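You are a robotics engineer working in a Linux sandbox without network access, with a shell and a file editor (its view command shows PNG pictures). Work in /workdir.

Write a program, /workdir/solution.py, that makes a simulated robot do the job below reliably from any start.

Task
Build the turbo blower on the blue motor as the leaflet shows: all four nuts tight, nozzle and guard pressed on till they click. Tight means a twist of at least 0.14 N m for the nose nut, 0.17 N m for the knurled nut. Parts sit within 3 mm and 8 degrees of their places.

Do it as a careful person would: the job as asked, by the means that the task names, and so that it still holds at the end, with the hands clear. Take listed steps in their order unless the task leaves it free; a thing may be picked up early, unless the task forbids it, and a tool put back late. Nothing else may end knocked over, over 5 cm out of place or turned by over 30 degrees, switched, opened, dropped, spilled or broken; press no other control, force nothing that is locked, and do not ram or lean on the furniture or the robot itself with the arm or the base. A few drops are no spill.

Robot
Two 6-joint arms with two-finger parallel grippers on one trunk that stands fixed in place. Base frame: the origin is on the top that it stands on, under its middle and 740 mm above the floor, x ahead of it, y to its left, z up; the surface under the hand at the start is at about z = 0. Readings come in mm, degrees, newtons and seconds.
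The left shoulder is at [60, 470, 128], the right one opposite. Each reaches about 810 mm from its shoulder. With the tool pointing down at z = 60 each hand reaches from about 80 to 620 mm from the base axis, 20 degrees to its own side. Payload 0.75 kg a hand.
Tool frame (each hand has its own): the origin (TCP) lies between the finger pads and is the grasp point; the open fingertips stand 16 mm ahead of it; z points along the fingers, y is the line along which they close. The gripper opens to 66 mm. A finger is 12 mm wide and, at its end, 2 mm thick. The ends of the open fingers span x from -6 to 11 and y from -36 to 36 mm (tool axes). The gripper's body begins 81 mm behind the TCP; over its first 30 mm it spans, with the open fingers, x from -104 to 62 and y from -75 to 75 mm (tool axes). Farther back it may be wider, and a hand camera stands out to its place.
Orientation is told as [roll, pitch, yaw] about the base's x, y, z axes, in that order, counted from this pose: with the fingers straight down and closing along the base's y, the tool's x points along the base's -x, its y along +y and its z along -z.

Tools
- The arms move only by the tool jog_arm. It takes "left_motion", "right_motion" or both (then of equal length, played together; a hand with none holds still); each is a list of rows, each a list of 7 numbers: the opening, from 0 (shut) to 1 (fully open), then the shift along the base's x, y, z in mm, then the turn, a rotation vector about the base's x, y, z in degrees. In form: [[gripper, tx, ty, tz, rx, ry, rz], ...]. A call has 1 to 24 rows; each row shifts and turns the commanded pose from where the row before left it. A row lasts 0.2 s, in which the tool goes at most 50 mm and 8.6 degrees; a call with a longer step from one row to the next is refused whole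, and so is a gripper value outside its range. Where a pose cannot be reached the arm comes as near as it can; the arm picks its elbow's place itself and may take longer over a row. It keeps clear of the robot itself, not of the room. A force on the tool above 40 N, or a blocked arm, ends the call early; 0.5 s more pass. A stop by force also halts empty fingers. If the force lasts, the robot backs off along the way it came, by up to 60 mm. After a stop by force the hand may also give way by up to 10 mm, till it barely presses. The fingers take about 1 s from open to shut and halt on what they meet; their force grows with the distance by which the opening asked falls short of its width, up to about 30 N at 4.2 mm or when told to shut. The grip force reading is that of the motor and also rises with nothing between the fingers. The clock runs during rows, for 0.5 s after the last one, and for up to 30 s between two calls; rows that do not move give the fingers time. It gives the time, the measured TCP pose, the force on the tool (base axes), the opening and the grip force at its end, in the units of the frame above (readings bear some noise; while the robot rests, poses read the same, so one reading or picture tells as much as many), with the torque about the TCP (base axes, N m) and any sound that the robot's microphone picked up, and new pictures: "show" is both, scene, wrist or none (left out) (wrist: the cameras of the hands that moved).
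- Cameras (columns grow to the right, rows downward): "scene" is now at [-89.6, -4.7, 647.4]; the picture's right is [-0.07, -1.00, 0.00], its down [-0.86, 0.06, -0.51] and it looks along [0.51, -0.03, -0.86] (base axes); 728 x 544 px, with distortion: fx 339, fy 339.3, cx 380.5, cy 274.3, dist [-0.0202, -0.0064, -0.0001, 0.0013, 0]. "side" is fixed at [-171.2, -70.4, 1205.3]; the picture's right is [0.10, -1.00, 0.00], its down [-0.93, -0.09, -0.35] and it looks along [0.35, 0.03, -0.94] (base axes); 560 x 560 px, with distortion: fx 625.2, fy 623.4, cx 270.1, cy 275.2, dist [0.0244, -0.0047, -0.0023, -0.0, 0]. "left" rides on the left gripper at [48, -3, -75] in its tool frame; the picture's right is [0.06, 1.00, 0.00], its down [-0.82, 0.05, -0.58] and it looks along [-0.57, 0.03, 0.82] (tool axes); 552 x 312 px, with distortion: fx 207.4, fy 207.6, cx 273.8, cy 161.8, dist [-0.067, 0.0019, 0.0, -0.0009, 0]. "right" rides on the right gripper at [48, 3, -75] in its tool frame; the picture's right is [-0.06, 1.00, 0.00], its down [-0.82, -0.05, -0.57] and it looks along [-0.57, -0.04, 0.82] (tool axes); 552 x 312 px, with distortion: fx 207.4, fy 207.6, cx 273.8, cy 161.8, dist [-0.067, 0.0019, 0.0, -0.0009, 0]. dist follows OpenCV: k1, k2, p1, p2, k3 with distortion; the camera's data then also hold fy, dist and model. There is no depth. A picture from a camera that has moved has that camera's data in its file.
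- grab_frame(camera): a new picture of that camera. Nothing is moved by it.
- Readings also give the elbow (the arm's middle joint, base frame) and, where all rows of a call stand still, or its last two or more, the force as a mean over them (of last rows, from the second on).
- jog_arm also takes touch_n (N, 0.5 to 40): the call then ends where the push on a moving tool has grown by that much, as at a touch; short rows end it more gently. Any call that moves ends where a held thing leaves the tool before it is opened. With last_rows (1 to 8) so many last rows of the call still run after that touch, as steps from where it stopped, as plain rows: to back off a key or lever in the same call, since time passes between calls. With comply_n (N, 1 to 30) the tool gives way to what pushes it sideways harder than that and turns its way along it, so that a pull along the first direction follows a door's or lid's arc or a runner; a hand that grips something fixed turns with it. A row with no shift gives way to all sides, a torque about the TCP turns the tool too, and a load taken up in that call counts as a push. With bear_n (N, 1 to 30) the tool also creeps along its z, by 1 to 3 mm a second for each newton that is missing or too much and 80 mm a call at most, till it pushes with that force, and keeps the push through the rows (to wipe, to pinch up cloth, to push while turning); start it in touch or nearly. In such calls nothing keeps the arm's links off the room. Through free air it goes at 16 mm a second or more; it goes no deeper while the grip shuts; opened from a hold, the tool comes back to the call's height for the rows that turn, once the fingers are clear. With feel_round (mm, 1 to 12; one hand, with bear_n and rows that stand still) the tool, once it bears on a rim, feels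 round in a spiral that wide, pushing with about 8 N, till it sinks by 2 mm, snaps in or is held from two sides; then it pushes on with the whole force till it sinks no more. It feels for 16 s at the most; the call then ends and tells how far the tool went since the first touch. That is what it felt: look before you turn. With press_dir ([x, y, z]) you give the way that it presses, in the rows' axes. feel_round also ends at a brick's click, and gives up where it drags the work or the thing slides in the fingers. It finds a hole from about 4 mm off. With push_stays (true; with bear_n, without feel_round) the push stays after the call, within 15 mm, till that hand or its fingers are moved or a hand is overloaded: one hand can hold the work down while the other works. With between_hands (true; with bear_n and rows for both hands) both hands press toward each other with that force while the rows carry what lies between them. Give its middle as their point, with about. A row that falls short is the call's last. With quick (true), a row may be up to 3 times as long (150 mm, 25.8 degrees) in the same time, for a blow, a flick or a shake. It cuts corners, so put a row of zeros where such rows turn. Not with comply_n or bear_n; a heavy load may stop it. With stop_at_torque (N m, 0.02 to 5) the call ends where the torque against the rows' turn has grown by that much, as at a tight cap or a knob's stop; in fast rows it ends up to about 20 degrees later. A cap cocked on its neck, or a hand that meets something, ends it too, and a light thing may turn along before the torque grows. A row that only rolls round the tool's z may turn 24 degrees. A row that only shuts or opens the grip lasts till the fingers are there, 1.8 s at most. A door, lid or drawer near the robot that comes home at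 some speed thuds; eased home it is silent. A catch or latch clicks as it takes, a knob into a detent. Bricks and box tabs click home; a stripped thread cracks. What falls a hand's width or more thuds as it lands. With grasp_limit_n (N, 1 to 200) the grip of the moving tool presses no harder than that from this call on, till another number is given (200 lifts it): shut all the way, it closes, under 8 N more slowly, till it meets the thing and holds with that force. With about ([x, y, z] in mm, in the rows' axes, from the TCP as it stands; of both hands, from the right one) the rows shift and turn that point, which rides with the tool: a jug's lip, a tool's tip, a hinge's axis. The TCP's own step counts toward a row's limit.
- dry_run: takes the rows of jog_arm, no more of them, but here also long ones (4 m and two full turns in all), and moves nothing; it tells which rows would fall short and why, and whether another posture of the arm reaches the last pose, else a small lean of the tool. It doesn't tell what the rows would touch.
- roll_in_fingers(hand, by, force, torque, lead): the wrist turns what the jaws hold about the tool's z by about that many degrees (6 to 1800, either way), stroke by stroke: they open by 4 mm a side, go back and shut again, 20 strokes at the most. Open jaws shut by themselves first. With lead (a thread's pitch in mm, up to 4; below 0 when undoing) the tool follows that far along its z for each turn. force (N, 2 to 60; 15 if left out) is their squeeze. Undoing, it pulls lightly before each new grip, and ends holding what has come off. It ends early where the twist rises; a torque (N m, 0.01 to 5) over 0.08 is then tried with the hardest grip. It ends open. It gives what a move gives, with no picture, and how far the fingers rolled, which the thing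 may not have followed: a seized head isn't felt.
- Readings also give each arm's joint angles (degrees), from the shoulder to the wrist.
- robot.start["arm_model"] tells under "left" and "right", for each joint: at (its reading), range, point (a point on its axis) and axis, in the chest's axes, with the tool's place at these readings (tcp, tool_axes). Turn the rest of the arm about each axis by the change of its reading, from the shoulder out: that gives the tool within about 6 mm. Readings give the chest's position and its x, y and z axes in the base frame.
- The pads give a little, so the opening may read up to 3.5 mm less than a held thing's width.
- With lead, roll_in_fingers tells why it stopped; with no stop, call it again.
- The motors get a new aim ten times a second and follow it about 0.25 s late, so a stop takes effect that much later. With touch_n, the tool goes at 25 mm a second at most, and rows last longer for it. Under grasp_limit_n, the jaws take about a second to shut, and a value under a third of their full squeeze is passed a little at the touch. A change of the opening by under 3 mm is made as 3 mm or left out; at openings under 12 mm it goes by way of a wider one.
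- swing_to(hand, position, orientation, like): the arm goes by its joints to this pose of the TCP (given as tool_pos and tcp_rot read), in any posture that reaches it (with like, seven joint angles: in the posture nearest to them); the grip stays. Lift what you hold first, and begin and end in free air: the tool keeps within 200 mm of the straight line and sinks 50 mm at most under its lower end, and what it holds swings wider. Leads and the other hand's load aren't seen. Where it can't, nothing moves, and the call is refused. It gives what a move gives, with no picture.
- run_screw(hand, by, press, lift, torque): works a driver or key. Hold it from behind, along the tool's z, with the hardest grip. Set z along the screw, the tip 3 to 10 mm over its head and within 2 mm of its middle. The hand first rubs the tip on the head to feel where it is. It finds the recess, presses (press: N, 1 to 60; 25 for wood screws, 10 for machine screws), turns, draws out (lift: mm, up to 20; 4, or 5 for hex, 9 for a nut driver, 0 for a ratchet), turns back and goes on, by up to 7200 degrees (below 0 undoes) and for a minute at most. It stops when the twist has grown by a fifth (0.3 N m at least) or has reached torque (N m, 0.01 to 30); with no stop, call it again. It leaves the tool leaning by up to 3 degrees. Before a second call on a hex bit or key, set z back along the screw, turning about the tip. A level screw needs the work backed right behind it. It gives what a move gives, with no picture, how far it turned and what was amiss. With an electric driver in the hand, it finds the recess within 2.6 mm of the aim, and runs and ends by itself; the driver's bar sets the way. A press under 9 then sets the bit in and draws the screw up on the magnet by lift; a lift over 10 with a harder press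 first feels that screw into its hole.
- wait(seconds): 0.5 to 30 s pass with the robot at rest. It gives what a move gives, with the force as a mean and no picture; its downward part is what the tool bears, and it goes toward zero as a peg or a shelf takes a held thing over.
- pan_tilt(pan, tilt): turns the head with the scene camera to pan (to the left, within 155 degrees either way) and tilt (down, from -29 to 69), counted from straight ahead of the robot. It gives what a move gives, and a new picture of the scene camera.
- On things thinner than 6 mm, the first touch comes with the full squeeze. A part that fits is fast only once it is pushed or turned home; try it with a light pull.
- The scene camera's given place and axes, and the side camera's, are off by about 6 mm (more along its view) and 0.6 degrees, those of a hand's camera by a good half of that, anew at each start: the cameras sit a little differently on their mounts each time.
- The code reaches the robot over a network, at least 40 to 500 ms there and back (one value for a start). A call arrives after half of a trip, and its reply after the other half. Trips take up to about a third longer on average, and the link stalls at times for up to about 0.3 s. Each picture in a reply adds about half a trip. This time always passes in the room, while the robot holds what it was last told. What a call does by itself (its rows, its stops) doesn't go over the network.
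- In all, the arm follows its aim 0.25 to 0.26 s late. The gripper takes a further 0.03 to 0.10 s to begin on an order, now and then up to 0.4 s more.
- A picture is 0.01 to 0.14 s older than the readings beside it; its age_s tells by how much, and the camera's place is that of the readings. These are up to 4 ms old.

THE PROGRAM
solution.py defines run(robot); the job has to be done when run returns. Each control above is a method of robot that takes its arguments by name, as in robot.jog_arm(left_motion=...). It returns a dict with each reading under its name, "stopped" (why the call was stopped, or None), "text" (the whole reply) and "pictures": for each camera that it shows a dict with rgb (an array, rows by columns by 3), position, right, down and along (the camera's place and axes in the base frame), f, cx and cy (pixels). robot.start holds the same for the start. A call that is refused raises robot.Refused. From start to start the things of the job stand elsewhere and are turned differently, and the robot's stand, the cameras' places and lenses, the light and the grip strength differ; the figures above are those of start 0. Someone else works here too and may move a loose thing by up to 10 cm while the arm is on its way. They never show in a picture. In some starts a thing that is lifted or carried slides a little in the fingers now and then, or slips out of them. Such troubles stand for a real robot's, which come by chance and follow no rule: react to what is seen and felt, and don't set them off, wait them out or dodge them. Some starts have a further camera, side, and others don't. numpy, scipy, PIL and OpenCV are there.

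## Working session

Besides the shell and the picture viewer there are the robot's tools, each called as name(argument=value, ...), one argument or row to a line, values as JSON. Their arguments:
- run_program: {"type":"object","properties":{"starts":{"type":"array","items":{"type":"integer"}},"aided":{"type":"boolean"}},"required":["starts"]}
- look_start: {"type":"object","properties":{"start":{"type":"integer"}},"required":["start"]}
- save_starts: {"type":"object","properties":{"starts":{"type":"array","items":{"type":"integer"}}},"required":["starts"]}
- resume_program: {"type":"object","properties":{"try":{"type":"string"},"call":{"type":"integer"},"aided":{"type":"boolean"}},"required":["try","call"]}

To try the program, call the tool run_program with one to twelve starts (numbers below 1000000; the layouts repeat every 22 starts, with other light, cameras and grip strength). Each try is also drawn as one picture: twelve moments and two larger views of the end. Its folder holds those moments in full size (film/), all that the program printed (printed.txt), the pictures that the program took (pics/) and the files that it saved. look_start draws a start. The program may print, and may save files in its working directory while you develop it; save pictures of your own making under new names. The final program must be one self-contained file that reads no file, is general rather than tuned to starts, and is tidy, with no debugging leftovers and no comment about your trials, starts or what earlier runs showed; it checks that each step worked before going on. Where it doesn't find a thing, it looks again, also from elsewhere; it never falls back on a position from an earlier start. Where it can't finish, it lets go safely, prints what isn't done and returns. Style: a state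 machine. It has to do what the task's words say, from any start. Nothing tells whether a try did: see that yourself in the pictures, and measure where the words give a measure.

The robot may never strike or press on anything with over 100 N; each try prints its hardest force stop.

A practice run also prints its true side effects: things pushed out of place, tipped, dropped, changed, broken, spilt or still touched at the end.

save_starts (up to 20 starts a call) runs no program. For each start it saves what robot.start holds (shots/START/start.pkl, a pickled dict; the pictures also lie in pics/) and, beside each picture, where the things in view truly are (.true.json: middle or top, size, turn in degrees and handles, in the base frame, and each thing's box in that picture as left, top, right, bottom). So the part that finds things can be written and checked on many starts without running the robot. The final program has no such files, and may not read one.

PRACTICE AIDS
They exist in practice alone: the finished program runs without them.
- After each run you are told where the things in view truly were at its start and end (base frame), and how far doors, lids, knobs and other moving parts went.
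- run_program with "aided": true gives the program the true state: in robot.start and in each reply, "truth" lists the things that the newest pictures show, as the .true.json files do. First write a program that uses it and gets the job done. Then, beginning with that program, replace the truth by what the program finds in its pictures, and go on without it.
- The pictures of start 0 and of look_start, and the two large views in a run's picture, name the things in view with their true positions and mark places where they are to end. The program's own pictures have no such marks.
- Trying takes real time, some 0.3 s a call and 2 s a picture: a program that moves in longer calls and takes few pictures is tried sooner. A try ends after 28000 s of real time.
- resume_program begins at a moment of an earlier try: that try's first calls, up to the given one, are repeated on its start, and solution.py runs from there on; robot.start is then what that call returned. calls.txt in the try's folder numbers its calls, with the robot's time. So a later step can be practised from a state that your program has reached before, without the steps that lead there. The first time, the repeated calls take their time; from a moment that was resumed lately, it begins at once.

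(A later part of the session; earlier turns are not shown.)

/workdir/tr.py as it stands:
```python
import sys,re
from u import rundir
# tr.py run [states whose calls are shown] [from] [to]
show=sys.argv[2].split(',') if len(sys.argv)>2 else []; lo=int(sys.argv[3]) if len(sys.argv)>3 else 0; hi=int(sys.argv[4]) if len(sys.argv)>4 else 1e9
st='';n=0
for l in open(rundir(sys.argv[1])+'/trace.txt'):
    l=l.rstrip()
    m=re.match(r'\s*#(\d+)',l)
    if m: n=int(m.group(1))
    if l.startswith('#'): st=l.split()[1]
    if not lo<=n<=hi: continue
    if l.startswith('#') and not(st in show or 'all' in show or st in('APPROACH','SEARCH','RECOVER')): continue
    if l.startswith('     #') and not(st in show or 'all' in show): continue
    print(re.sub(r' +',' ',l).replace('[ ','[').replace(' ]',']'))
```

resume_program(
  try="runs/011_start0",
  call=94,
  aided=true,
)

```text
start 0: the program ran to its end; ended at 710 s after 208 calls; force stops 0; side effects: tb nose is still touched; picture: runs/014_start0/film.png
truly, at the start (base frame, mm): foil bearing middle [425.0, 78.0, 11.0], turned -8.0 degrees; thrust collar middle [321.0, 387.0, 8.0], turned 58.0 degrees; small impeller middle [230.0, 233.0, 23.0], turned 158.0 degrees; spacer sleeve middle [196.0, -67.0, 8.0], turned -18.0 degrees; diffuser vane middle [303.0, 62.0, 12.0], turned 120.0 degrees; diffuser vane middle [298.0, 180.0, 12.0], turned 89.0 degrees; diffuser vane middle [221.0, 117.0, 12.0], turned 32.0 degrees; diffuser vane middle [358.0, 457.0, 12.0], turned 52.0 degrees; diffuser vane middle [317.0, 266.0, 12.0], turned 115.0 degrees; diffuser vane middle [288.0, 119.0, 12.0], turned 63.0 degrees; diffuser vane middle [429.0, 279.0, 12.0], turned -137.0 degrees; scroll casing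 middle [380.0, -275.0, 35.0], turned 177.0 degrees; nose nut middle [131.0, 197.0, 10.0], turned -84.0 degrees; knurled nut middle [223.0, -298.0, 9.0], turned -41.0 degrees; knurled nut middle [262.0, -202.0, 9.0], turned -178.0 degrees; knurled nut middle [108.0, -344.0, 9.0], turned 106.0 degrees
truly, at the end (base frame, mm): thrust collar middle [320.0, -50.0, 78.0], turned -121.0 degrees; small impeller middle [320.0, -50.0, 108.0], turned 90.0 degrees; spacer sleeve middle [320.0, -50.0, 138.0], turned 0.0 degrees; diffuser vane middle [144.0, 20.0, 3.0], turned -140.0 degrees; diffuser vane middle [371.0, -38.0, 88.0], turned 73.0 degrees; diffuser vane middle [298.0, -3.0, 88.0], turned 176.0 degrees; diffuser vane middle [280.0, -82.0, 88.0], turned -81.0 degrees; diffuser vane middle [343.0, -4.0, 91.0], turned 124.0 degrees; diffuser vane middle [270.0, -38.0, 88.0], turned -133.0 degrees; diffuser vane middle [361.0, -82.0, 88.0], turned 21.0 degrees; scroll casing middle [380.0, -275.0, 35.0], turned 177.0 degrees; nose nut middle [320.0, -50.0, 164.0], turned -67.0 degrees; knurled nut middle [223.0, -298.0, 9.0], turned -41.0 degrees; knurled nut middle [262.0, -202.0, 9.0], turned -178.0 degrees; knurled nut middle [108.0, -344.0, 9.0], turned 106.0 degrees; inlet nozzle middle [254.0, -452.0, 18.0], turned -56.0 degrees
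end TIGHTEN left 7 calls 302
```

```bash
cd /workdir && python tr.py 14_0 INSERT,SET_DOWN,RELEASE
```

```text
#94 APPROACH diffuser vane left 15
 sharpen diffuser vane share 0.85 n 55 [-0. 2.49 -0.08 -0.01 -0. 1.59]
 in_hand diffuser vane share 0.60 n 39 [-0.17 0.21 -0.09 -0.28 0.27 -1.12]
 in_hand diffuser vane share 0.51 n 33 [-0.06 -0.2 -0.09 0.56 0.18 0.05]
#104 INSERT diffuser vane left 15
 #105 l rows 3 w 6.6 gf 30 F [-5. 7. 1.] rel [6.68 -0.44 11.68 -0.19 -6.55 -0.08]
 #106 l rows 2 w 6.6 gf 30 F [-9. 24. -6.] rel [7.78 1.68 12.77 -0.18 -6.54 0.02]
 #107 l rows 2 w 6.6 gf 30 F [12. -26. 2.] rel [8.38 -1.47 9.58 -0.18 -6.64 0.13]
 #108 l rows 2 w 6.6 gf 30 F [-10. 23. -6.] rel [8.94 0.14 15.76 -0.08 -6.74 0.02]
 #109 l rows 2 w 6.6 gf 30 F [6. -15. 1.] rel [7.29 0.35 14.16 -0.08 -6.75 0.03]
 #110 l rows 6 w 6.6 gf 30 F [3. -9. 3.] rel [7.14 0.95 5.75 0.02 -6.75 0.15]
 #111 l rows 6 w 6.6 gf 30 F [9. -26. 2.] rel [0.21 -0.51 3.18 -0.02 -7.01 -0.44]
 #112 l rows 4 w 6.6 gf 30 F [-9. 22. -4.] rel [-0.82 -0.39 0.9 -0.01 -0.18 -0.25]
 #113 l rows 3 w 6.6 gf 30 F [-8. 22. -4.] rel [-0.93 -0.25 -0.48 -0.01 0.03 -0.05]
#113 RELEASE diffuser vane left 15
 #114 l rows 3 w 14.7 gf 0 F [-1. 4. 3.] rel [-0.87 -0.03 -0.83 -0.21 0.34 0.15]
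 #115 l rows 5 w 14.7 gf 0 F [-8. 25. -5.]
#115 APPROACH diffuser vane left 14
 sharpen diffuser vane share 0.75 n 57 [2.53 2.46 -0.22 0.03 0.04 0.11]
 in_hand diffuser vane share 0.71 n 54 [-0.33 -0.16 -0.13 -0.44 0.95 0.97]
 in_hand diffuser vane share 0.74 n 56 [-0.04 -0.15 -0.13 -0.27 0.17 -0.17]
#122 INSERT diffuser vane left 14
 #123 l rows 3 w 6.6 gf 30 F [1. -2. 6.] rel [7.86 0.26 12.33 -0.53 -7.43 0.07]
 #124 l rows 6 w 6.6 gf 30 F [5. -10. 12.] rel [5.97 0.2 4.58 -0.31 -7.14 0.16]
 #125 l rows 6 w 6.6 gf 30 F [-17. 27. -2.] rel [-2.05 0.21 3.16 -0.13 -7.64 0.1]
 #126 l rows 4 w 6.3 gf 30 F [13. -20. 5.] rel [-5.45 0.29 1.97 -0.11 0.66 0.23]
 #127 l rows 3 w 6.3 gf 30 F [15. -25. 3.] rel [-5.24 0.17 1.52 -0.2 1.06 0.26]
#127 RELEASE diffuser vane left 14
 #128 l rows 3 w 14.3 gf 0 F [10. -16. 2.] rel [-0.9 -0.31 -1.16 -0.33 0.07 0.07]
 #129 l rows 5 w 14.3 gf 0 F [-0. -0. -7.]
#129 APPROACH diffuser vane left 13
 sharpen diffuser vane share 0.87 n 68 [-1.12 5.1 -0.01 -0.06 -0.04 -0.06]
 in_hand diffuser vane share 0.63 n 41 [0.31 0.26 0. -0.1 -0.83 -0.79]
 in_hand diffuser vane share 0.52 n 34 [0.14 -0.36 0.11 0.24 -0.54 0.58]
#139 INSERT diffuser vane left 13
 #140 l rows 3 w 6.6 gf 30 F [-10. 23. -4.] rel [8.11 -0.8 10.01 -0.04 -6.28 -0.07]
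 #141 l rows 6 w 6.6 gf 30 F [0. -3. 6.] rel [9.79 0.01 4.97 0.14 -6.69 -0.11]
 #142 l rows 6 w 6.6 gf 30 F [11. -28. 1.] rel [0.3 -1.02 2.85 0.1 -7.4 -0.17]
 #143 l rows 4 w 6.3 gf 30 F [-11. 27. -4.] rel [-0.85 -0.28 -1.39 0.05 -0.07 0.02]
 #144 l rows 3 w 6.3 gf 30 F [-12. 32. -2.] rel [-0.56 -0.24 -1.81 -0.03 0.63 -0.02]
#144 RELEASE diffuser vane left 13
 #145 l rows 3 w 14.3 gf 0 F [2. -1. 3.] rel [2.31 -0.79 -2.96 0.07 0.33 -0.]
 #146 l rows 5 w 14.3 gf 0 F [-9. 25. -5.]
#146 APPROACH diffuser vane left 12
 sharpen diffuser vane share 0.72 n 55 [0.88 2.56 -0.1 0.05 0.02 2.12]
 in_hand diffuser vane share 0.68 n 52 [-0.26 -0.15 0.4 -1.62 -1.17 -1.73]
 in_hand diffuser vane share 0.79 n 60 [0.15 -0.21 0.07 -0.07 -0.29 0.88]
#157 SET_DOWN diffuser vane left 12
 #158 l rows 4 w 6.6 gf 30 F [0. -1. 5.] rel [-1.25 0.07 3.7 -0.14 -0.08 0.09]
 #159 l rows 4 w 6.6 gf 30 F [1. -3. 10.] rel [-0.73 0.61 -1.2 -0.03 -0.07 0.16]
 #160 l rows 3 w 18.5 gf 0 F [-2. 7. 3.] rel [0.47 1.38 -3.76 0.25 -0.36 0.04]
 #161 l rows 6 w 18.5 gf 0 F [2. -6. -7.]
#161 APPROACH diffuser vane left 12
 sharpen diffuser vane share 0.85 n 55 [-1.79 -0.24 -0.11 0. 0.02 -0.48]
 in_hand diffuser vane share 0.66 n 43 [-0.99 0.12 -0.11 -0.07 0.04 -0.85]
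 in_hand diffuser vane share 0.66 n 43 [0.14 0. -0.09 0.1 0.37 0.76]
#169 INSERT diffuser vane left 12
 #170 r rows 3 w 5.9 gf 30 F [8. 12. -2.] rel [5.77 -0.6 10.96 0.17 -6.38 0.08]
 #171 r rows 2 w 5.9 gf 30 F [-13. -18. -4.] rel [7.46 0.73 12.37 0.16 -6.59 -0.02]
 #172 r rows 6 w 5.9 gf 30 F [6. 8. 18.] rel [9.64 0.05 6.71 -0.06 -7.28 -0.03]
 #173 r rows 6 w 5.9 gf 30 F [14. 19. 2.] rel [-1.14 0.14 3.43 0.13 -7.28 -0.01]
 #174 r rows 4 w 5.9 gf 30 F [-13. -17. -0.] rel [-1.29 0.02 -0.17 -0.05 -0.18 -0.16]
 #175 r rows 3 w 5.9 gf 30 F [-11. -17. 4.] rel [-1.02 -0.1 -0.37 -0.03 0.42 -0.16]
#175 RELEASE diffuser vane left 12
 #176 r rows 3 w 15.0 gf 0 F [8. 10. 3.] rel [-0.32 -0.02 -0.48 -0.04 0.22 -0.16]
 #177 r rows 5 w 15.0 gf 0 F [-1. -2. -7.]
#177 APPROACH diffuser vane left 11
 sharpen diffuser vane share 0.89 n 40 [0.97 -4.54 0.02 -0. -0. 0.18]
 in_hand diffuser vane share 0.52 n 34 [0.13 -0.1 -0.26 -0.17 -0.21 -0.65]
 in_hand diffuser vane share 0.65 n 42 [0.11 0.25 0.2 0.04 -0.29 -0.5]
#188 SET_DOWN diffuser vane left 11
 #189 l rows 4 w 6.3 gf 30 F [0. -2. 5.] rel [-1.3 0.11 3.9 0.34 0.08 -0.4]
 #190 l rows 4 w 6.3 gf 30 F [1. -2. 6.] rel [-0.9 -0.62 -1.72 0.34 0.08 -0.3]
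 #191 l rows 3 w 18.5 gf 0 F [0. -3. 5.] rel [-0.89 -1.04 -2.23 0.24 0.18 -0.18]
 #192 l rows 6 w 18.5 gf 0 F [0. -2. -8.]
#192 APPROACH diffuser vane left 11
 sharpen diffuser vane share 0.89 n 58 [-1.33 0.63 -0.06 -0.05 -0.01 1.15]
 in_hand diffuser vane share 0.63 n 41 [-0.9 -0.15 -0.29 -0.02 0.6 -0.77]
 in_hand diffuser vane share 0.66 n 43 [-0.17 0.11 -0.16 0.18 0.49 0.69]
#204 INSERT diffuser vane left 11
 #205 r rows 3 w 6.3 gf 30 F [11. 13. 3.] rel [7.9 -1.12 14.14 0.13 -6.83 -0.04]
 #206 r rows 2 w 6.3 gf 30 F [-2. -3. 0.] rel [7.77 0.48 13.74 0.12 -7.03 -0.14]
 #207 r rows 6 w 6.3 gf 30 F [6. 7. 17.] rel [8.74 0.55 6.34 -0.08 -7.12 -0.05]
 #208 r rows 6 w 5.9 gf 30 F [12. 15. 3.] rel [-2.96 -0.07 2.67 0.13 -7.13 -0.13]
 #209 r rows 4 w 5.9 gf 30 F [-9. -12. 2.] rel [-2.35 0.34 -0.48 0.23 -0.34 0.02]
 #210 r rows 3 w 5.9 gf 29 F [-13. -15. -0.] rel [-1.62 0.24 -1.28 0.05 0.26 0.01]
#210 RELEASE diffuser vane left 11
 #211 r rows 3 w 15.0 gf 0 F [-2. -2. -1.] rel [-1.3 -0.17 -1.19 -0.15 0.07 0.01]
 #212 r rows 5 w 15.0 gf 0 F [0. 2. -8.]
#212 APPROACH diffuser vane left 10
 sharpen diffuser vane share 0.96 n 76 [1.84 0.04 -0.15 0.02 0. 0.73]
 in_hand diffuser vane share 0.61 n 45 [-0.59 -1.28 -0.12 -0.75 0.76 -3.39]
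 in_hand diffuser vane share 0.55 n 41 [1.36 0.11 -0.35 -0.11 0.08 -0.35]
#223 SET_DOWN diffuser vane left 10
 #224 l rows 4 w 6.6 gf 30 F [-2. -2. 5.] rel [1.16 -0.68 3.41 -0.1 0.16 -0.02]
 #225 l rows 4 w 6.6 gf 30 F [-2. -2. 7.] rel [0.93 -0.9 -2.38 -0.18 0.17 0.12]
 #226 l rows 3 w 18.5 gf 0 F [0. -2. 4.] rel [0.77 -0.41 -2.78 -0.09 0.17 0.09]
 #227 l rows 6 w 18.5 gf 0 F [2. -3. -7.]
#227 APPROACH diffuser vane left 10
 sharpen diffuser vane share 0.42 n 30 [0.93 -1.48 -0.02 0.01 0.01 -9.07]
#229 APPROACH diffuser vane left 10
 sharpen diffuser vane share 0.23 n 16 [-0.08 -1.31 -0.01 0. 0.02 5.14]
 in_hand diffuser vane share 0.18 n 14 [-0.79 -1.19 0. -0.35 0.11 -3.34]
 in_hand diffuser vane share 0.05 n 4 [0.13 0.13 -0. -0.05 0. 0.44]
#237 INSERT diffuser vane left 10
 #238 r rows 3 w 0.0 gf 24 F [2. 1. 6.] rel [9.21 -1.91 11.83 0.02 -7.09 0.06]
 #239 r rows 2 w 0.0 gf 24 F [-9. -14. -2.] rel [7.19 -0. 11.11 -0.28 -7.1 -0.06]
 #240 r rows 6 w 0.0 gf 24 F [0. 1. 6.] rel [6.71 0.33 1.61 0.01 -7.08 -0.14]
 #241 r rows 6 w 0.0 gf 23 F [2. 1. 5.] rel [-4.7 0.89 0.62 0.12 -7.16 -0.13]
 #242 r rows 4 w 0.0 gf 23 F [-6. -6. 2.] rel [-4.16 -0.25 -5.29 -0.28 -0.24 0.26]
 #243 r rows 3 w 0.0 gf 23 F [-7. -9. -1.] rel [-1.28 -0.17 -5.39 -0.18 -0.24 0.26]
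#243 RELEASE diffuser vane left 10
 #244 r rows 3 w 15.0 gf 0 F [-2. -3. -2.] rel [-1.1 -0.12 -5.19 -0.28 -0.24 0.26]
 #245 r rows 5 w 15.0 gf 0 F [-1. 2. -8.]
#245 APPROACH impeller left 9
 sharpen impeller share 0.74 n 107 [3.69 -0.64 0.24 -0.19 0.1 -0.]
 in_hand impeller share 0.70 n 86 [-0.13 -0.39 -0.02 -0.18 0.02 -0.2]
 in_hand impeller share 0.40 n 49 [0.02 0.1 -0.05 0.48 0.24 0.67]
#255 INSERT impeller left 9
 #256 l rows 3 w 13.6 gf 30 F [12. -24. 8.] rel [0.23 -0.05 73.88 0.01 -0.34 -0.03]
 #257 l rows 8 w 13.6 gf 30 F [13. -25. 6.] rel [-1.15 0.46 58.92 0.02 -0.56 -0.26]
 #258 l rows 15 w 13.6 gf 30 F [6. -10. 14.] rel [-0.98 -0.62 -1.29 -0.12 -0.18 0.46]
#258 RELEASE impeller left 9
 #259 l rows 3 w 22.8 gf 0 F [4. -8. 9.] rel [-1.77 0.6 -3.6 -0.17 -0.09 0.27]
 #260 l rows 13 w 22.8 gf 0 F [-10. 22. -10.]
#260 APPROACH spacer sleeve left 8
 sharpen spacer sleeve share 0.93 n 75 [-0.88 0.02 -0.06 0. 0.01 -0.]
 in_hand spacer sleeve share 0.68 n 54 [0.86 0.57 -0.47 -0.56 0.62 0.12]
 in_hand spacer sleeve share 0.70 n 56 [-0.12 -0.05 -0.32 -0.14 0.43 -0.05]
#270 INSERT spacer sleeve left 8
 #271 r rows 3 w 14.7 gf 30 F [11. 18. 5.] rel [1.41 -0.93 28.59 -0.13 0.17 -0.05]
 #272 r rows 2 w 14.7 gf 30 F [9. 14. 3.] rel [-0.5 -0.23 27.59 -0.13 0.17 -0.14]
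 #273 r rows 7 w 14.7 gf 30 F [7. 12. 4.] rel [-0.18 -0.03 15.73 -0.16 -0.18 -0.06]
 #274 r rows 6 w 14.7 gf 30 F [7. 10. 16.] rel [0.64 0.68 -0.99 0.39 -0.57 -0.02]
#274 RELEASE spacer sleeve left 8
 #275 r rows 3 w 24.8 gf 0 F [-4. -6. -4.] rel [0.33 0.13 -0.6 0.25 -0.53 -0.03]
 #276 r rows 7 w 24.8 gf 0 F [-3. -7. -8.]
#276 APPROACH nose nut left 7
 sharpen nose nut share 0.94 n 61 [0.18 -3.26 0.37 0.39 -0.01 -0.]
 in_hand nose nut share 0.72 n 50 [0.98 0.14 -0.23 -0.19 0.29 0.14]
 in_hand nose nut share 0.86 n 59 [0.27 -0.07 -0.03 -0.61 -0.04 0.41]
#285 SET_DOWN nose nut left 7
 #286 l rows 4 w 18.9 gf 30 F [1. -2. 5.] rel [-0.57 0.71 3.62 0.06 0.34 -0.11]
 #287 l rows 4 w 18.9 gf 30 F [0. 1. 10.] rel [0.77 1.83 2.52 0.39 -0.21 0.09]
 #288 l rows 3 w 31.5 gf 0 F [-2. 1. 6.] rel [-0.19 1.25 -1.33 -0.07 0.02 0.17]
 #289 l rows 6 w 31.8 gf 0 F [9. -12. -6.]
#289 APPROACH nose nut left 7
 sharpen nose nut share 0.71 n 37 [1.12 0.12 0.08 -0.01 -0. -0.]
 in_hand nose nut share 0.45 n 27 [-0.8 -0.08 -0. 0.2 0. -0.07]
 in_hand nose nut share 0.50 n 30 [0.07 0.1 0. 0.15 -0.04 0.02]
#299 INSERT nose nut left 7
 #300 r rows 3 w 18.9 gf 30 F [14. 22. 6.] rel [-0.43 0.7 10.02 0.4 0.39 0.14]
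 #301 r rows 2 w 18.9 gf 30 F [-11. -15. -7.] rel [-0.54 0.36 14.83 0.2 0.3 0.14]
 #302 r rows 8 w 18.9 gf 30 F [9. 15. 8.] rel [-0.15 -0.58 5.03 0.1 0.3 -0.05]
```

```bash
cd /workdir && ls && wc -l src/*.py *.py
```

```text
an1.py
an2.py
an3.py
ba5.pkl
build.py
cal1.py
cal2.py
cal8.pkl
cal8r.pkl
cv0.py
devexp.py
devlog.py
devtail.py
devtruth.py
dv.py
ef.py
exp.py
fing.py
fits.py
kin.py
m1.py
m2.py
m6.pkl
mount8.pkl
o1.txt
o2.txt
pics
pics.py
plantest.py
runs
shots
simple.py
solution.py
src
srv.py
start0
t.py
t2.py
tr.py
u.py
v
    96 src/a_geom.py
   190 src/b_vision.py
   108 src/c_shapes.py
   111 src/d_parts.py
   199 src/e_arm.py
   131 src/f_room.py
   129 src/g_cal.py
   205 src/h_plan.py
    24 src/k_look.py
   164 src/m_build.py
    10 an1.py
     4 an2.py
    70 an3.py
    12 build.py
    19 cal1.py
    42 cal2.py
    20 cv0.py
    10 devexp.py
    19 devlog.py
    65 devtail.py
     8 devtruth.py
    25 dv.py
    62 ef.py
    25 exp.py
    39 fing.py
    19 fits.py
    31 kin.py
    39 m1.py
    49 m2.py
    10 pics.py
    28 plantest.py
    14 simple.py
  1475 solution.py
    23 srv.py
     3 t.py
     8 t2.py
    14 tr.py
    52 u.py
  3552 total
```

```bash
cd /workdir && cat src/a_geom.py src/b_vision.py
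```

```text
import copy
import enum
import itertools

import cv2
import numpy as np
from scipy.spatial.transform import Rotation


# ---------------------------------------------------------------- geometry (mm and degrees)

UP = np.array([0.0, 0.0, 1.0])
DOWN = np.diag([-1.0, 1.0, -1.0])  # the tool's axes with the fingers straight down


def turn(vector):
    return cv2.Rodrigues(np.radians(np.asarray(vector, float)))[0]


def turn_vector(rotation):
    return np.degrees(Rotation.from_matrix(rotation[:3, :3]).as_rotvec())


def rx(angle):
    return turn([angle, 0, 0])


def ry(angle):
    return turn([0, angle, 0])


def rz(angle):
    return turn([0, 0, angle])


def pose(rotation=None, position=(0, 0, 0)):
    frame = np.eye(4)
    frame[:3, 3] = position
    if rotation is not None:
        frame[:3, :3] = rotation
    return frame


def shift(x=0.0, y=0.0, z=0.0):
    return pose(None, (x, y, z))


def twist(six):
    return pose(turn(six[3:]), six[:3])


def untwist(frame):
    return np.r_[frame[:3, 3], turn_vector(frame)]


def inv(frame):
    return pose(frame[:3, :3].T, -frame[:3, 3] @ frame[:3, :3])


def carry(frame, points):
    return np.asarray(points, float) @ frame[:3, :3].T + frame[:3, 3]


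def norm(vectors):
    return np.linalg.norm(vectors, axis=-1)


def unit(vectors):
    return vectors / np.maximum(norm(vectors), 1e-9)[..., None]


def wrap(angle):
    return (angle + 180) % 360 - 180


def bearing_of(vector):
    return np.degrees(np.arctan2(vector[1], vector[0]))


def angle_between(a, b):
    return np.degrees(np.arccos(np.clip(unit(a) @ unit(b), -1, 1)))


def spokes(angles):
    angles = np.radians(angles)
    return np.stack([np.cos(angles), np.sin(angles), np.zeros_like(angles)], -1)


def least_squares(residuals, start, rounds=4, step=1e-3):
    """Gauss-Newton on residuals that are already scaled by their deviations."""
    x = np.array(start, float)
    for _ in range(rounds):
        r = residuals(x)
        slope = np.array([residuals(x + step * e) - r for e in np.eye(len(x))]).T / step
        x -= np.linalg.lstsq(slope, r, rcond=None)[0]
    return x


# ---------------------------------------------------------------- pictures and edge fitting

BRIGHT, DARK, ORANGE, BRASS, GREY, ANY = range(6)  # what is higher inside an edge than outside
CUE_STEP = np.array([0.10, 0.10, 0.025, 0.018, 0.012, 0.0])  # the least step of each cue that counts


def cues(colour):
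    r, g, b = colour[..., 0], colour[..., 1], colour[..., 2]
    total = r + g + b + 0.12
    light = np.log(np.maximum(total, 0.05))
    return np.stack([light, -light, (r - g) / total, (0.5 * (r + g) - b) / total, (r - g) / total, 0 * r], -1)


def sample(image, pixels):
    flat = np.clip(pixels.reshape(-1, 2), -9, 9999).astype(np.float32)
    count = len(flat)
    flat = np.concatenate([flat, np.zeros((-count % 256 or 256, 2), np.float32)]).reshape(-1, 256, 2)
    values = cv2.remap(image, flat, None, cv2.INTER_CUBIC, borderMode=cv2.BORDER_REPLICATE)
    return values.reshape(-1, *image.shape[2:])[:count].reshape(*pixels.shape[:-1], *image.shape[2:])


class View:
    """A picture with its lens, the camera's pose in the base frame and a mask of covered pixels."""

    def __init__(self, picture):
        self.colour = picture["rgb"].astype(np.float32) / 255
        self.focal = np.array([picture["f"], picture.get("fy", picture["f"])], float)
        self.centre = np.array([picture["cx"], picture["cy"]], float)
        self.dist = np.array(picture.get("dist", np.zeros(5)), float)
        u, _, vt = np.linalg.svd(np.array([picture["right"], picture["down"], picture["along"]], float).T)
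        self.pose = pose(u @ vt, picture["position"])
        self.covered = np.zeros(self.colour.shape[:2], np.uint8)

    def lens(self, points):
        depth = np.maximum(points[..., 2], 1e-3)
        x, y = np.clip(points[..., 0] / depth, -1.75, 1.75), np.clip(points[..., 1] / depth, -1.25, 1.25)
        k1, k2, p1, p2, k3 = self.dist
        r = x * x + y * y
        gain = 1 + r * (k1 + r * (k2 + r * k3))
        bent = np.stack([x * gain + 2 * p1 * x * y + p2 * (r + 2 * x * x),
                         y * gain + 2 * p2 * x * y + p1 * (r + 2 * y * y)], -1)
        return self.centre + self.focal * bent

    def pixels(self, points):
        return self.lens(carry(inv(self.pose), points))

    def rays(self, pixels):
        matrix = np.array([[self.focal[0], 0, self.centre[0]], [0, self.focal[1], self.centre[1]], [0, 0, 1]])
        flat = cv2.undistortPoints(np.asarray(pixels, float).reshape(-1, 1, 2), matrix, self.dist)[:, 0]
        return unit(np.c_[flat, np.ones(len(flat))]) @ self.pose[:3, :3].T

    def on_level(self, pixels, height):
        rays = self.rays(pixels)
        return self.pose[:3, 3] + rays * ((height - self.pose[2, 3]) / np.minimum(rays[:, 2], -1e-3))[:, None]

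    def shows(self, pixels, covered=None):
        covered = self.covered if covered is None else covered
        rows, columns = covered.shape
        u, v = np.rint(pixels[..., 0]).astype(int), np.rint(pixels[..., 1]).astype(int)
        inside = (u >= 2) & (u < columns - 2) & (v >= 2) & (v < rows - 2)
        return inside & (covered[np.clip(v, 0, rows - 1), np.clip(u, 0, columns - 1)] == 0)

    def cover(self, hulls, margin=2, onto=None):
        """The mask with the outlines of these convex point sets (base frame) added."""
        mask = (self.covered if onto is None else onto).copy()
        for points in hulls:
            local = carry(inv(self.pose), points)
            local = local[local[:, 2] > 5]
            if len(local) > 2:
                outline = cv2.convexHull(np.rint(self.lens(local)).astype(np.int32))
                cv2.fillConvexPoly(mask, outline, 1)
                if margin:
                    cv2.polylines(mask, [outline], True, 1, 2 * margin + 1)
        return mask


class Edges:
    """Points on a thing's visible edges, with the way along each edge, the way out of it and its cue."""

    def __init__(self, points, along, out, cue):
        self.points = np.reshape(points, (-1, 3))
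        self.along = np.broadcast_to(along, self.points.shape)
        self.out = np.broadcast_to(out, self.points.shape)
        self.cue = np.broadcast_to(cue, len(self.points)).astype(int)

    def __getitem__(self, keep):
        return Edges(self.points[keep], self.along[keep], self.out[keep], self.cue[keep])

    def moved(self, frame):
        return Edges(carry(frame, self.points), self.along @ frame[:3, :3].T, self.out @ frame[:3, :3].T, self.cue)

    @staticmethod
    def join(parts):
        return Edges(*(np.concatenate([getattr(p, name) for p in parts]) for name in ("points", "along", "out", "cue")))

    @staticmethod
    def circle(radius, height, cue, step=2.0):
        out = spokes(np.linspace(0, 360, int(np.clip(2 * np.pi * radius / step, 14, 110)), endpoint=False))
        return Edges(radius * out + height * UP, np.cross(UP, out), out, cue)

    @staticmethod
    def line(a, b, out, cue, step=2.0):
        a, b = np.asarray(a, float), np.asarray(b, float)
        count = max(1, int(round(norm(b - a) / step)) - 1)
        return Edges(a + np.outer(np.arange(1, count + 1) / (count + 1), b - a), unit(b - a), out, cue)

    def in_picture(self, view, to_camera):
        """Pixels of the points and the unit normals there, pointing out."""
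        at = view.lens(carry(to_camera, self.points))
        along = unit(view.lens(carry(to_camera, self.points + 0.1 * self.along)) - at)
        normal = np.stack([along[:, 1], -along[:, 0]], -1)
        outward = view.lens(carry(to_camera, self.points + 0.1 * self.out)) - at
        return at, normal * np.where((outward * normal).sum(1) < 0, -1, 1)[:, None]


def find_steps(view, at, normal, cue, reach):
    """Along each normal, the offset of the best colour step that has the right cue, and whether there is one."""
    offsets = np.arange(-reach - 1.5, reach + 1.51, 0.5)
    colours = sample(view.colour, at[:, None] + normal[:, None] * offsets[:, None])
    rows = np.arange(len(at))
    level = cues(colours)[rows, :, cue]
    size = norm(colours[:, 4:] - colours[:, :-4])
    offsets = offsets[2:-2]
    fits = (level[:, :-4] - level[:, 4:] >= CUE_STEP[cue][:, None])[:, 1:-1]
    peak = fits & (size[:, 1:-1] >= size[:, :-2]) & (size[:, 1:-1] >= size[:, 2:]) & (size[:, 1:-1] > 0.04)
    worth = peak * np.sqrt(size[:, 1:-1]) * np.exp(-0.5 * (offsets[1:-1] / reach) ** 2)
    best = worth.argmax(1) + 1
    before, top, after = size[rows, best - 1], size[rows, best], size[rows, best + 1]
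    between = np.clip(0.5 * (before - after) / np.minimum(before - 2 * top + after, -1e-6), -1, 1)
    return offsets[best] + 0.5 * between, peak.any(1)


class Fit:
    """A shape's pose in the base frame as one picture has it, and how well its edges were met."""

    def __init__(self, frame, share=0.0, count=0, seen=0.0, information=None):
        self.pose, self.share, self.count, self.seen, self.information = frame, share, count, seen, information


def spread_about(axes, frame, deviations):
    """Deviations along and about some axes (a pose), as a spread for a shape that has this pose."""
    relative = inv(frame) @ axes
    rotation, lever = relative[:3, :3], np.radians(np.cross(relative[:3, 3], relative[:3, :3].T).T)
    return np.block([[rotation, lever], [0 * rotation, rotation]]) * deviations


def fit_shape(view, shape, guess, spread, reaches=(4, 3, 2, 1.5), covered=None, start=None):
    """Move a shape from a guess onto its edges. spread: how far it may be off along and about its own axes."""
    spread = np.asarray(spread, float)
    spread = np.diag(spread) if spread.ndim == 1 else spread
    prior = inv(view.pose) @ guess
    x = np.zeros(spread.shape[1])
    if start is not None:
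        x = np.linalg.lstsq(spread, untwist(inv(guess) @ start), rcond=None)[0]
    for reach in reaches:
        to_camera = prior @ twist(spread @ x)
        edges = shape.edges(inv(to_camera)[:3, 3])
        at, normal = edges.in_picture(view, to_camera)
        visible = view.shows(at, covered)
        if visible.sum() < 6:
            return Fit(guess)
        edges, at, normal = edges[visible], at[visible], normal[visible]
        offset, found = find_steps(view, at, normal, edges.cue, reach)
        slope = np.array([((view.lens(carry(prior @ twist(spread @ (x + 1e-3 * e)), edges.points)) - at)
                           * normal).sum(1) for e in np.eye(len(x))]).T / 1e-3
        step = np.zeros(len(x))
        for width in np.linspace(reach, 0.3 * reach, 4):
            weight = found / (1 + ((offset - slope @ step) / width) ** 2) ** 2 / 0.6 ** 2
            information = slope.T @ (slope * weight[:, None])
            step = np.linalg.solve(information + np.eye(len(x)), slope.T @ (weight * offset) - x)
        x += step
    met = found & (np.abs(offset - slope @ step) < 0.8)
    return Fit(guess @ twist(spread @ x), met.mean(), met.sum(), visible.mean(), information)


def edge_scores(view, edges, frames, covered=None):
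    """For each of many poses of the same edges, how much of them the picture shows (-1 to 1)."""
    local = inv(view.pose) @ frames
    points = np.stack([edges.points, edges.points + 0.1 * edges.along, edges.points + 0.1 * edges.out])
    at, ahead, outside = view.lens(np.einsum("fij,knj->kfni", local[:, :3, :3], points) + local[:, None, :3, 3])
    along = unit(ahead - at)
    normal = np.stack([along[..., 1], -along[..., 0]], -1)
    normal *= np.where(((outside - at) * normal).sum(-1) < 0, -1.4, 1.4)[..., None]
    pick = np.broadcast_to(edges.cue[None, :, None], (*at.shape[:2], 1))
    step = np.take_along_axis(cues(sample(view.colour, at - normal)) - cues(sample(view.colour, at + normal)), pick, 2)
    value = np.clip(step[..., 0] / (4 * CUE_STEP[edges.cue] + 1e-6), -1, 1)
    visible = view.shows(at, covered) & (edges.cue != ANY)
    return (value * visible).sum(1) / np.maximum(visible.sum(1), 0.4 * len(edges.points))
```

```bash
cd /workdir && cat src/c_shapes.py src/d_parts.py
```

```text
# ---------------------------------------------------------------- shapes

class Turned:
    """A solid of revolution about z. profile: its closed section as (radius, height), counter-clockwise.
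    rims: (radius, height, cue) of its sharp circles. flanks: (index in the profile, cue) of its outline's sides."""

    def __init__(self, profile, rims, flanks=(), step=1.6):
        self.profile = np.array(profile, float)
        self.flanks, self.step = flanks, step
        self.rims = Edges.join([Edges.circle(r, z, cue, step) for r, z, cue, *_ in rims])
        self.rim_outline_only = np.concatenate(
            [np.full(len(Edges.circle(r, z, cue, step).points), bool(only)) for r, z, cue, *only in rims])

    def hides(self, points, eye):
        """Which points (in the shape's frame) the solid hides from the eye."""
        way = eye - points
        (r0, z0), (r1, z1) = self.profile.T, np.roll(self.profile, -1, 0).T
        dr, dz = r1 - r0, np.where(np.abs(z1 - z0) < 1e-3, 1e-3, z1 - z0)
        base = r0 + (points[:, 2:] - z0) * dr / dz
        gain = way[:, 2:] * dr / dz
        a = (way[:, :2] ** 2).sum(1)[:, None] - gain ** 2
        b = (points[:, :2] * way[:, :2]).sum(1)[:, None] - base * gain
        c = (points[:, :2] ** 2).sum(1)[:, None] - base ** 2
        square = b * b - a * c
        root = np.sqrt(np.maximum(square, 0))
        hidden = np.zeros(len(points), bool)
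        for sign in (-1, 1):
            t = (sign * root - b) / np.where(np.abs(a) < 1e-9, 1e-9, a)
            share = (points[:, 2:] + t * way[:, 2:] - z0) / dz
            hidden |= ((square > 0) & (t * norm(way)[:, None] > 0.7) & (t < 1) & (share >= 0) & (share <= 1)).any(1)
        return hidden

    def edges(self, eye):
        rims = self.rims
        behind = rims.points + 0.4 * rims.out + 60 * unit(rims.points - eye)
        parts = [rims[~(self.rim_outline_only & self.hides(behind, eye))]]
        for index, cue in self.flanks:
            (r0, z0), (r1, z1) = self.profile[index], self.profile[index + 1]
            cosine = (r0 + (eye[2] - z0) * (r1 - r0) / (z1 - z0)) / max(norm(eye[:2]), 1e-6)
            if abs(cosine) < 0.9:
                for out in spokes(bearing_of(eye) + np.degrees(np.arccos(cosine)) * np.array([-1, 1])):
                    parts.append(Edges.line(r0 * out + z0 * UP, r1 * out + z1 * UP, out, cue, self.step))
        edges = Edges.join(parts)
        return edges[~self.hides(edges.points + 0.15 * edges.out * (edges.cue != DARK)[:, None], eye)]


class Prism:
    """A convex outline (counter-clockwise) drawn up along z. A face that is seen almost edge-on counts as hidden."""

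    def __init__(self, outline, bottom, top, cue):
        self.low = np.c_[outline, np.full(len(outline), bottom)]
        self.high = np.c_[outline, np.full(len(outline), top)]
        self.normals = unit(np.cross(np.roll(self.low, -1, 0) - self.low, UP))
        self.cue = cue

    def edges(self, eye):
        facing = (unit(eye - self.low) * self.normals).sum(1) > 0.07
        parts = []
        for i, normal in enumerate(self.normals):
            for corners, cap in ((self.high, UP), (self.low, -UP)):
                a, b = corners[i], corners[(i + 1) % len(corners)]
                seen = int(facing[i]) + int(unit(eye - corners[0]) @ cap > 0.07)
                if seen:
                    step = np.clip(norm(b - a) / 6, 0.5, 2)
                    parts.append(Edges.line(a, b, normal + cap, self.cue if seen == 1 else ANY, step))
            if facing[i] != facing[i - 1]:
                parts.append(Edges.line(self.low[i], self.high[i], normal + self.normals[i - 1], self.cue, 2.5))
        return Edges.join(parts)


class Drawing:
    """Edges that look the same from everywhere."""

    def __init__(self, edges):
        self.fixed = edges

    def edges(self, eye):
        return self.fixed


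class Group:
    """Several shapes at their poses; the turned ones hide the others."""

    def __init__(self, members):
        self.members = members

    def edges(self, eye):
        parts = []
        for shape, frame in self.members:
            edges = shape.edges(carry(inv(frame), eye)).moved(frame)
            for other, other_frame in self.members:
                if other is not shape and isinstance(other, Turned) and len(edges.points):
                    back = inv(other_frame)
                    edges = edges[~other.hides(carry(back, edges.points), carry(back, eye))]
            parts.append(edges)
        return Edges.join(parts)


def outline_edges(outline, cue, step=2.5):
    corners = np.c_[outline, np.zeros(len(outline))]
    return Edges.join([Edges.line(a, b, np.cross(b - a, UP), cue, step) for a, b in zip(corners, np.roll(corners, -1, 0))])


def wedge(half_length, thin, wide, blunt, shoulder):
    return np.array([(-half_length, -thin), (shoulder, -wide), (half_length, -blunt),
                     (half_length, blunt), (shoulder, wide), (-half_length, thin)])
# ---------------------------------------------------------------- the motor and its parts

PLATE_HEIGHT, PLATE_RADIUS, RECESS_RADIUS = 82.5, 92.8, 31.8
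RECESS_FLOOR, SHAFT_TOP, STUD_TOP = -22.0, 72.5, 53.0  # heights over the plate
LUG_TOP, INLET_TOP = 37.0, 70.0
STUDS = [shift(*80 * spokes(angle)) for angle in (35, 140, -75)]
SLOTS = [pose(rz(13 + i * 360 / 7)) @ pose(rz(60), (52, 0, 0)) for i in range(7)]
SLOT_EDGES = Edges.join([outline_edges(wedge(15.3, 1.85, 4.9, 3, 12), DARK).moved(slot) for slot in SLOTS])
PLATE = Drawing(Edges.join([SLOT_EDGES, Edges.circle(PLATE_RADIUS, 0, GREY, 4), Edges.circle(RECESS_RADIUS, 0, ANY, 3)]))

UPRIGHT, LYING, FLIPPED = np.eye(3), ry(90), ry(180)


def drum(radius, bottom, top, top_radius=None):
    ring = spokes(np.linspace(0, 360, 12 if radius < 15 else 24, endpoint=False))
    return np.concatenate([radius * ring + bottom * UP, (top_radius or radius) * ring + top * UP])


def block(x, y, z):
    return np.array([(a, b, c) for a in x for b in y for c in z], float)


class Kind:
    """A sort of part, with its origin in the middle of its underside.
    hulls: convex pieces of it; the fingers close on the first, where it is `width` wide, at the height `tips`.
    rests: the ways it can lie on the bench. Either end of a reversible part may be its top."""

    def __init__(self, name, colour, shape, hulls, width, tips, rests=(UPRIGHT,), reversible=False, round_=True):
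        self.name, self.colour, self.shape, self.hulls = name, colour, shape, hulls
        self.width, self.tips, self.rests, self.reversible, self.round = width, tips, rests, reversible, round_
        self.points = np.concatenate(hulls)
        self.height, self.radius = self.points[:, 2].max(), norm(self.points[:, :2]).max()
        self.middle = 0.5 * self.height * UP

    def resting(self, rotation, x=0.0, y=0.0):
        """The pose in which it lies on the bench, so turned, with its middle over x, y."""
        middle = rotation @ self.middle
        return pose(rotation, (x - middle[0], y - middle[1], -(self.points @ rotation[2]).min()))


def tube(radius, bore, height, cue, bottom=0.0):
    return Turned([(bore, bottom), (radius, bottom), (radius, height), (bore, height)],
                  [(radius, height, ANY), (radius, bottom, cue), (bore, height, DARK), (bore, bottom, DARK)], [(1, cue)])


def casing_shape():
    body = Turned([(24.6, 21), (69.9, 0), (69.9, 20.6), (58, 42), (28, 42), (28, INLET_TOP), (24.6, INLET_TOP)],
                  [(28, INLET_TOP, ANY), (24.6, INLET_TOP, DARK), (69.9, 20.6, GREY, True)], step=2.5)
    lug = Turned([(4.5, 0), (10, 0), (10, LUG_TOP), (4.5, LUG_TOP)], [(10, LUG_TOP, ANY), (4.5, LUG_TOP, DARK)])
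    return Group([(body, np.eye(4))] + [(lug, stud) for stud in STUDS])


def nose_shape():
    dome = [(9.7 * np.cos(a), 11.5 + 14.9 * np.sin(a)) for a in np.radians([25, 50, 70, 90])]
    return Turned([(3.5, 0), (9.95, 0), (9.95, 12.5)] + dome + [(0, 12), (3.5, 12)], [(9.95, 0, ORANGE, True)],
                  [(i, ORANGE) for i in range(1, 6)], 1.2)


VANE_SHAPE = Prism(wedge(15, 1.3, 4.4, 3, 12.5), 0, 23.6, ORANGE)

BEARING = Kind("foil bearing", "brass", tube(13, 6.4, 22, BRASS), [drum(13, 0, 22)], 26, 14,
               (UPRIGHT, LYING), reversible=True)
COLLAR = Kind("thrust collar", "dark",
              Turned([(6.4, 0), (18, 0), (18, 5.2), (10.9, 5.2), (10.9, 15.6), (6.4, 15.6)],
                     [(18, 0, DARK), (18, 5.2, ANY), (10.9, 15.6, ANY), (10.9, 5.2, ANY), (6.4, 15.6, DARK)], [(1, DARK)]),
              [drum(11, 5, 15.6), drum(18, 0, 5.2)], 22, 8.5)
VANE = Kind("diffuser vane", "orange", VANE_SHAPE, [np.concatenate([VANE_SHAPE.low, VANE_SHAPE.high])], 6, 14,
            (UPRIGHT, ry(-6) @ rx(90)), reversible=True, round_=False)
IMPELLER = Kind("impeller", "silver",
                Turned([(3.7, 0), (36.2, 0), (36.2, 4.4), (7, 20), (7, 44.6), (3.7, 44.6)],
                       [(36.2, 4.4, GREY), (3.7, 44.6, DARK), (7, 44.6, ANY)]),
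                [drum(7, 30, 44.6), drum(36.2, 0, 5), drum(36, 5, 32, 22)], 14, 36.5)
SLEEVE = Kind("spacer sleeve", "silver", tube(8, 3.65, 14.6, ANY), [drum(8, 0, 14.6)], 16, 6.5,
              (UPRIGHT, LYING), reversible=True)
NOSE_NUT = Kind("nose nut", "red", nose_shape(), [np.concatenate([drum(10, 0, 15), drum(7.5, 21, 26.3, 2)])], 20, 6.5,
                (UPRIGHT, LYING))
CASING = Kind("scroll casing", "silver", casing_shape(),
              [drum(28, 42, INLET_TOP), drum(70, 0, 21), drum(66, 21, 44, 54), block((-88, 5), (-66, -41), (22, 48))]
              + [carry(stud, drum(10, 0, LUG_TOP)) for stud in STUDS], 56, 54, round_=False)
KNURLED_NUT = Kind("knurled nut", "brass", tube(11.75, 4.05, 17.7, BRASS, 4.8), [drum(11.8, 4.8, 17.7), drum(8, 0, 4.8)],
                   23.5, 9.5, (UPRIGHT, LYING))
NOZZLE = Kind("nozzle", "dark",
              Turned([(21, 0), (24, 0), (24, 9), (28, 9), (29.7, 35), (26.7, 35)], [(29.7, 35, DARK, True), (26.7, 35, ANY)]),
              [drum(28, 9, 35, 29.7), drum(24, 0, 9)], 58, 22)
GUARD = Kind("guard", "yellow",
             Turned([(0, 0), (33, 0), (33, 9), (8, 9), (8, 22.5), (0, 22.5)],
                    [(33, 0, BRASS), (33, 9, BRASS, True), (8, 22.5, ANY)], [(1, BRASS)]),
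             [drum(8, 9, 22.5), drum(33, 0, 9)], 16, 13)
KINDS = [BEARING, COLLAR, VANE, IMPELLER, SLEEVE, NOSE_NUT, CASING, KNURLED_NUT, NOZZLE, GUARD]


class Thing:
    """A part somewhere in the base frame; doubt is how far off (mm) its pose may be."""

    def __init__(self, kind, frame, doubt):
        self.kind, self.pose, self.doubt = kind, frame, doubt
        self.moves = 0

    @property
    def middle(self):
        return carry(self.pose, self.kind.middle)

    @property
    def hulls(self):
        return [carry(self.pose, hull) for hull in self.kind.hulls]

    @property
    def upright(self):
        return self.pose[2, 2] > 0.9
```

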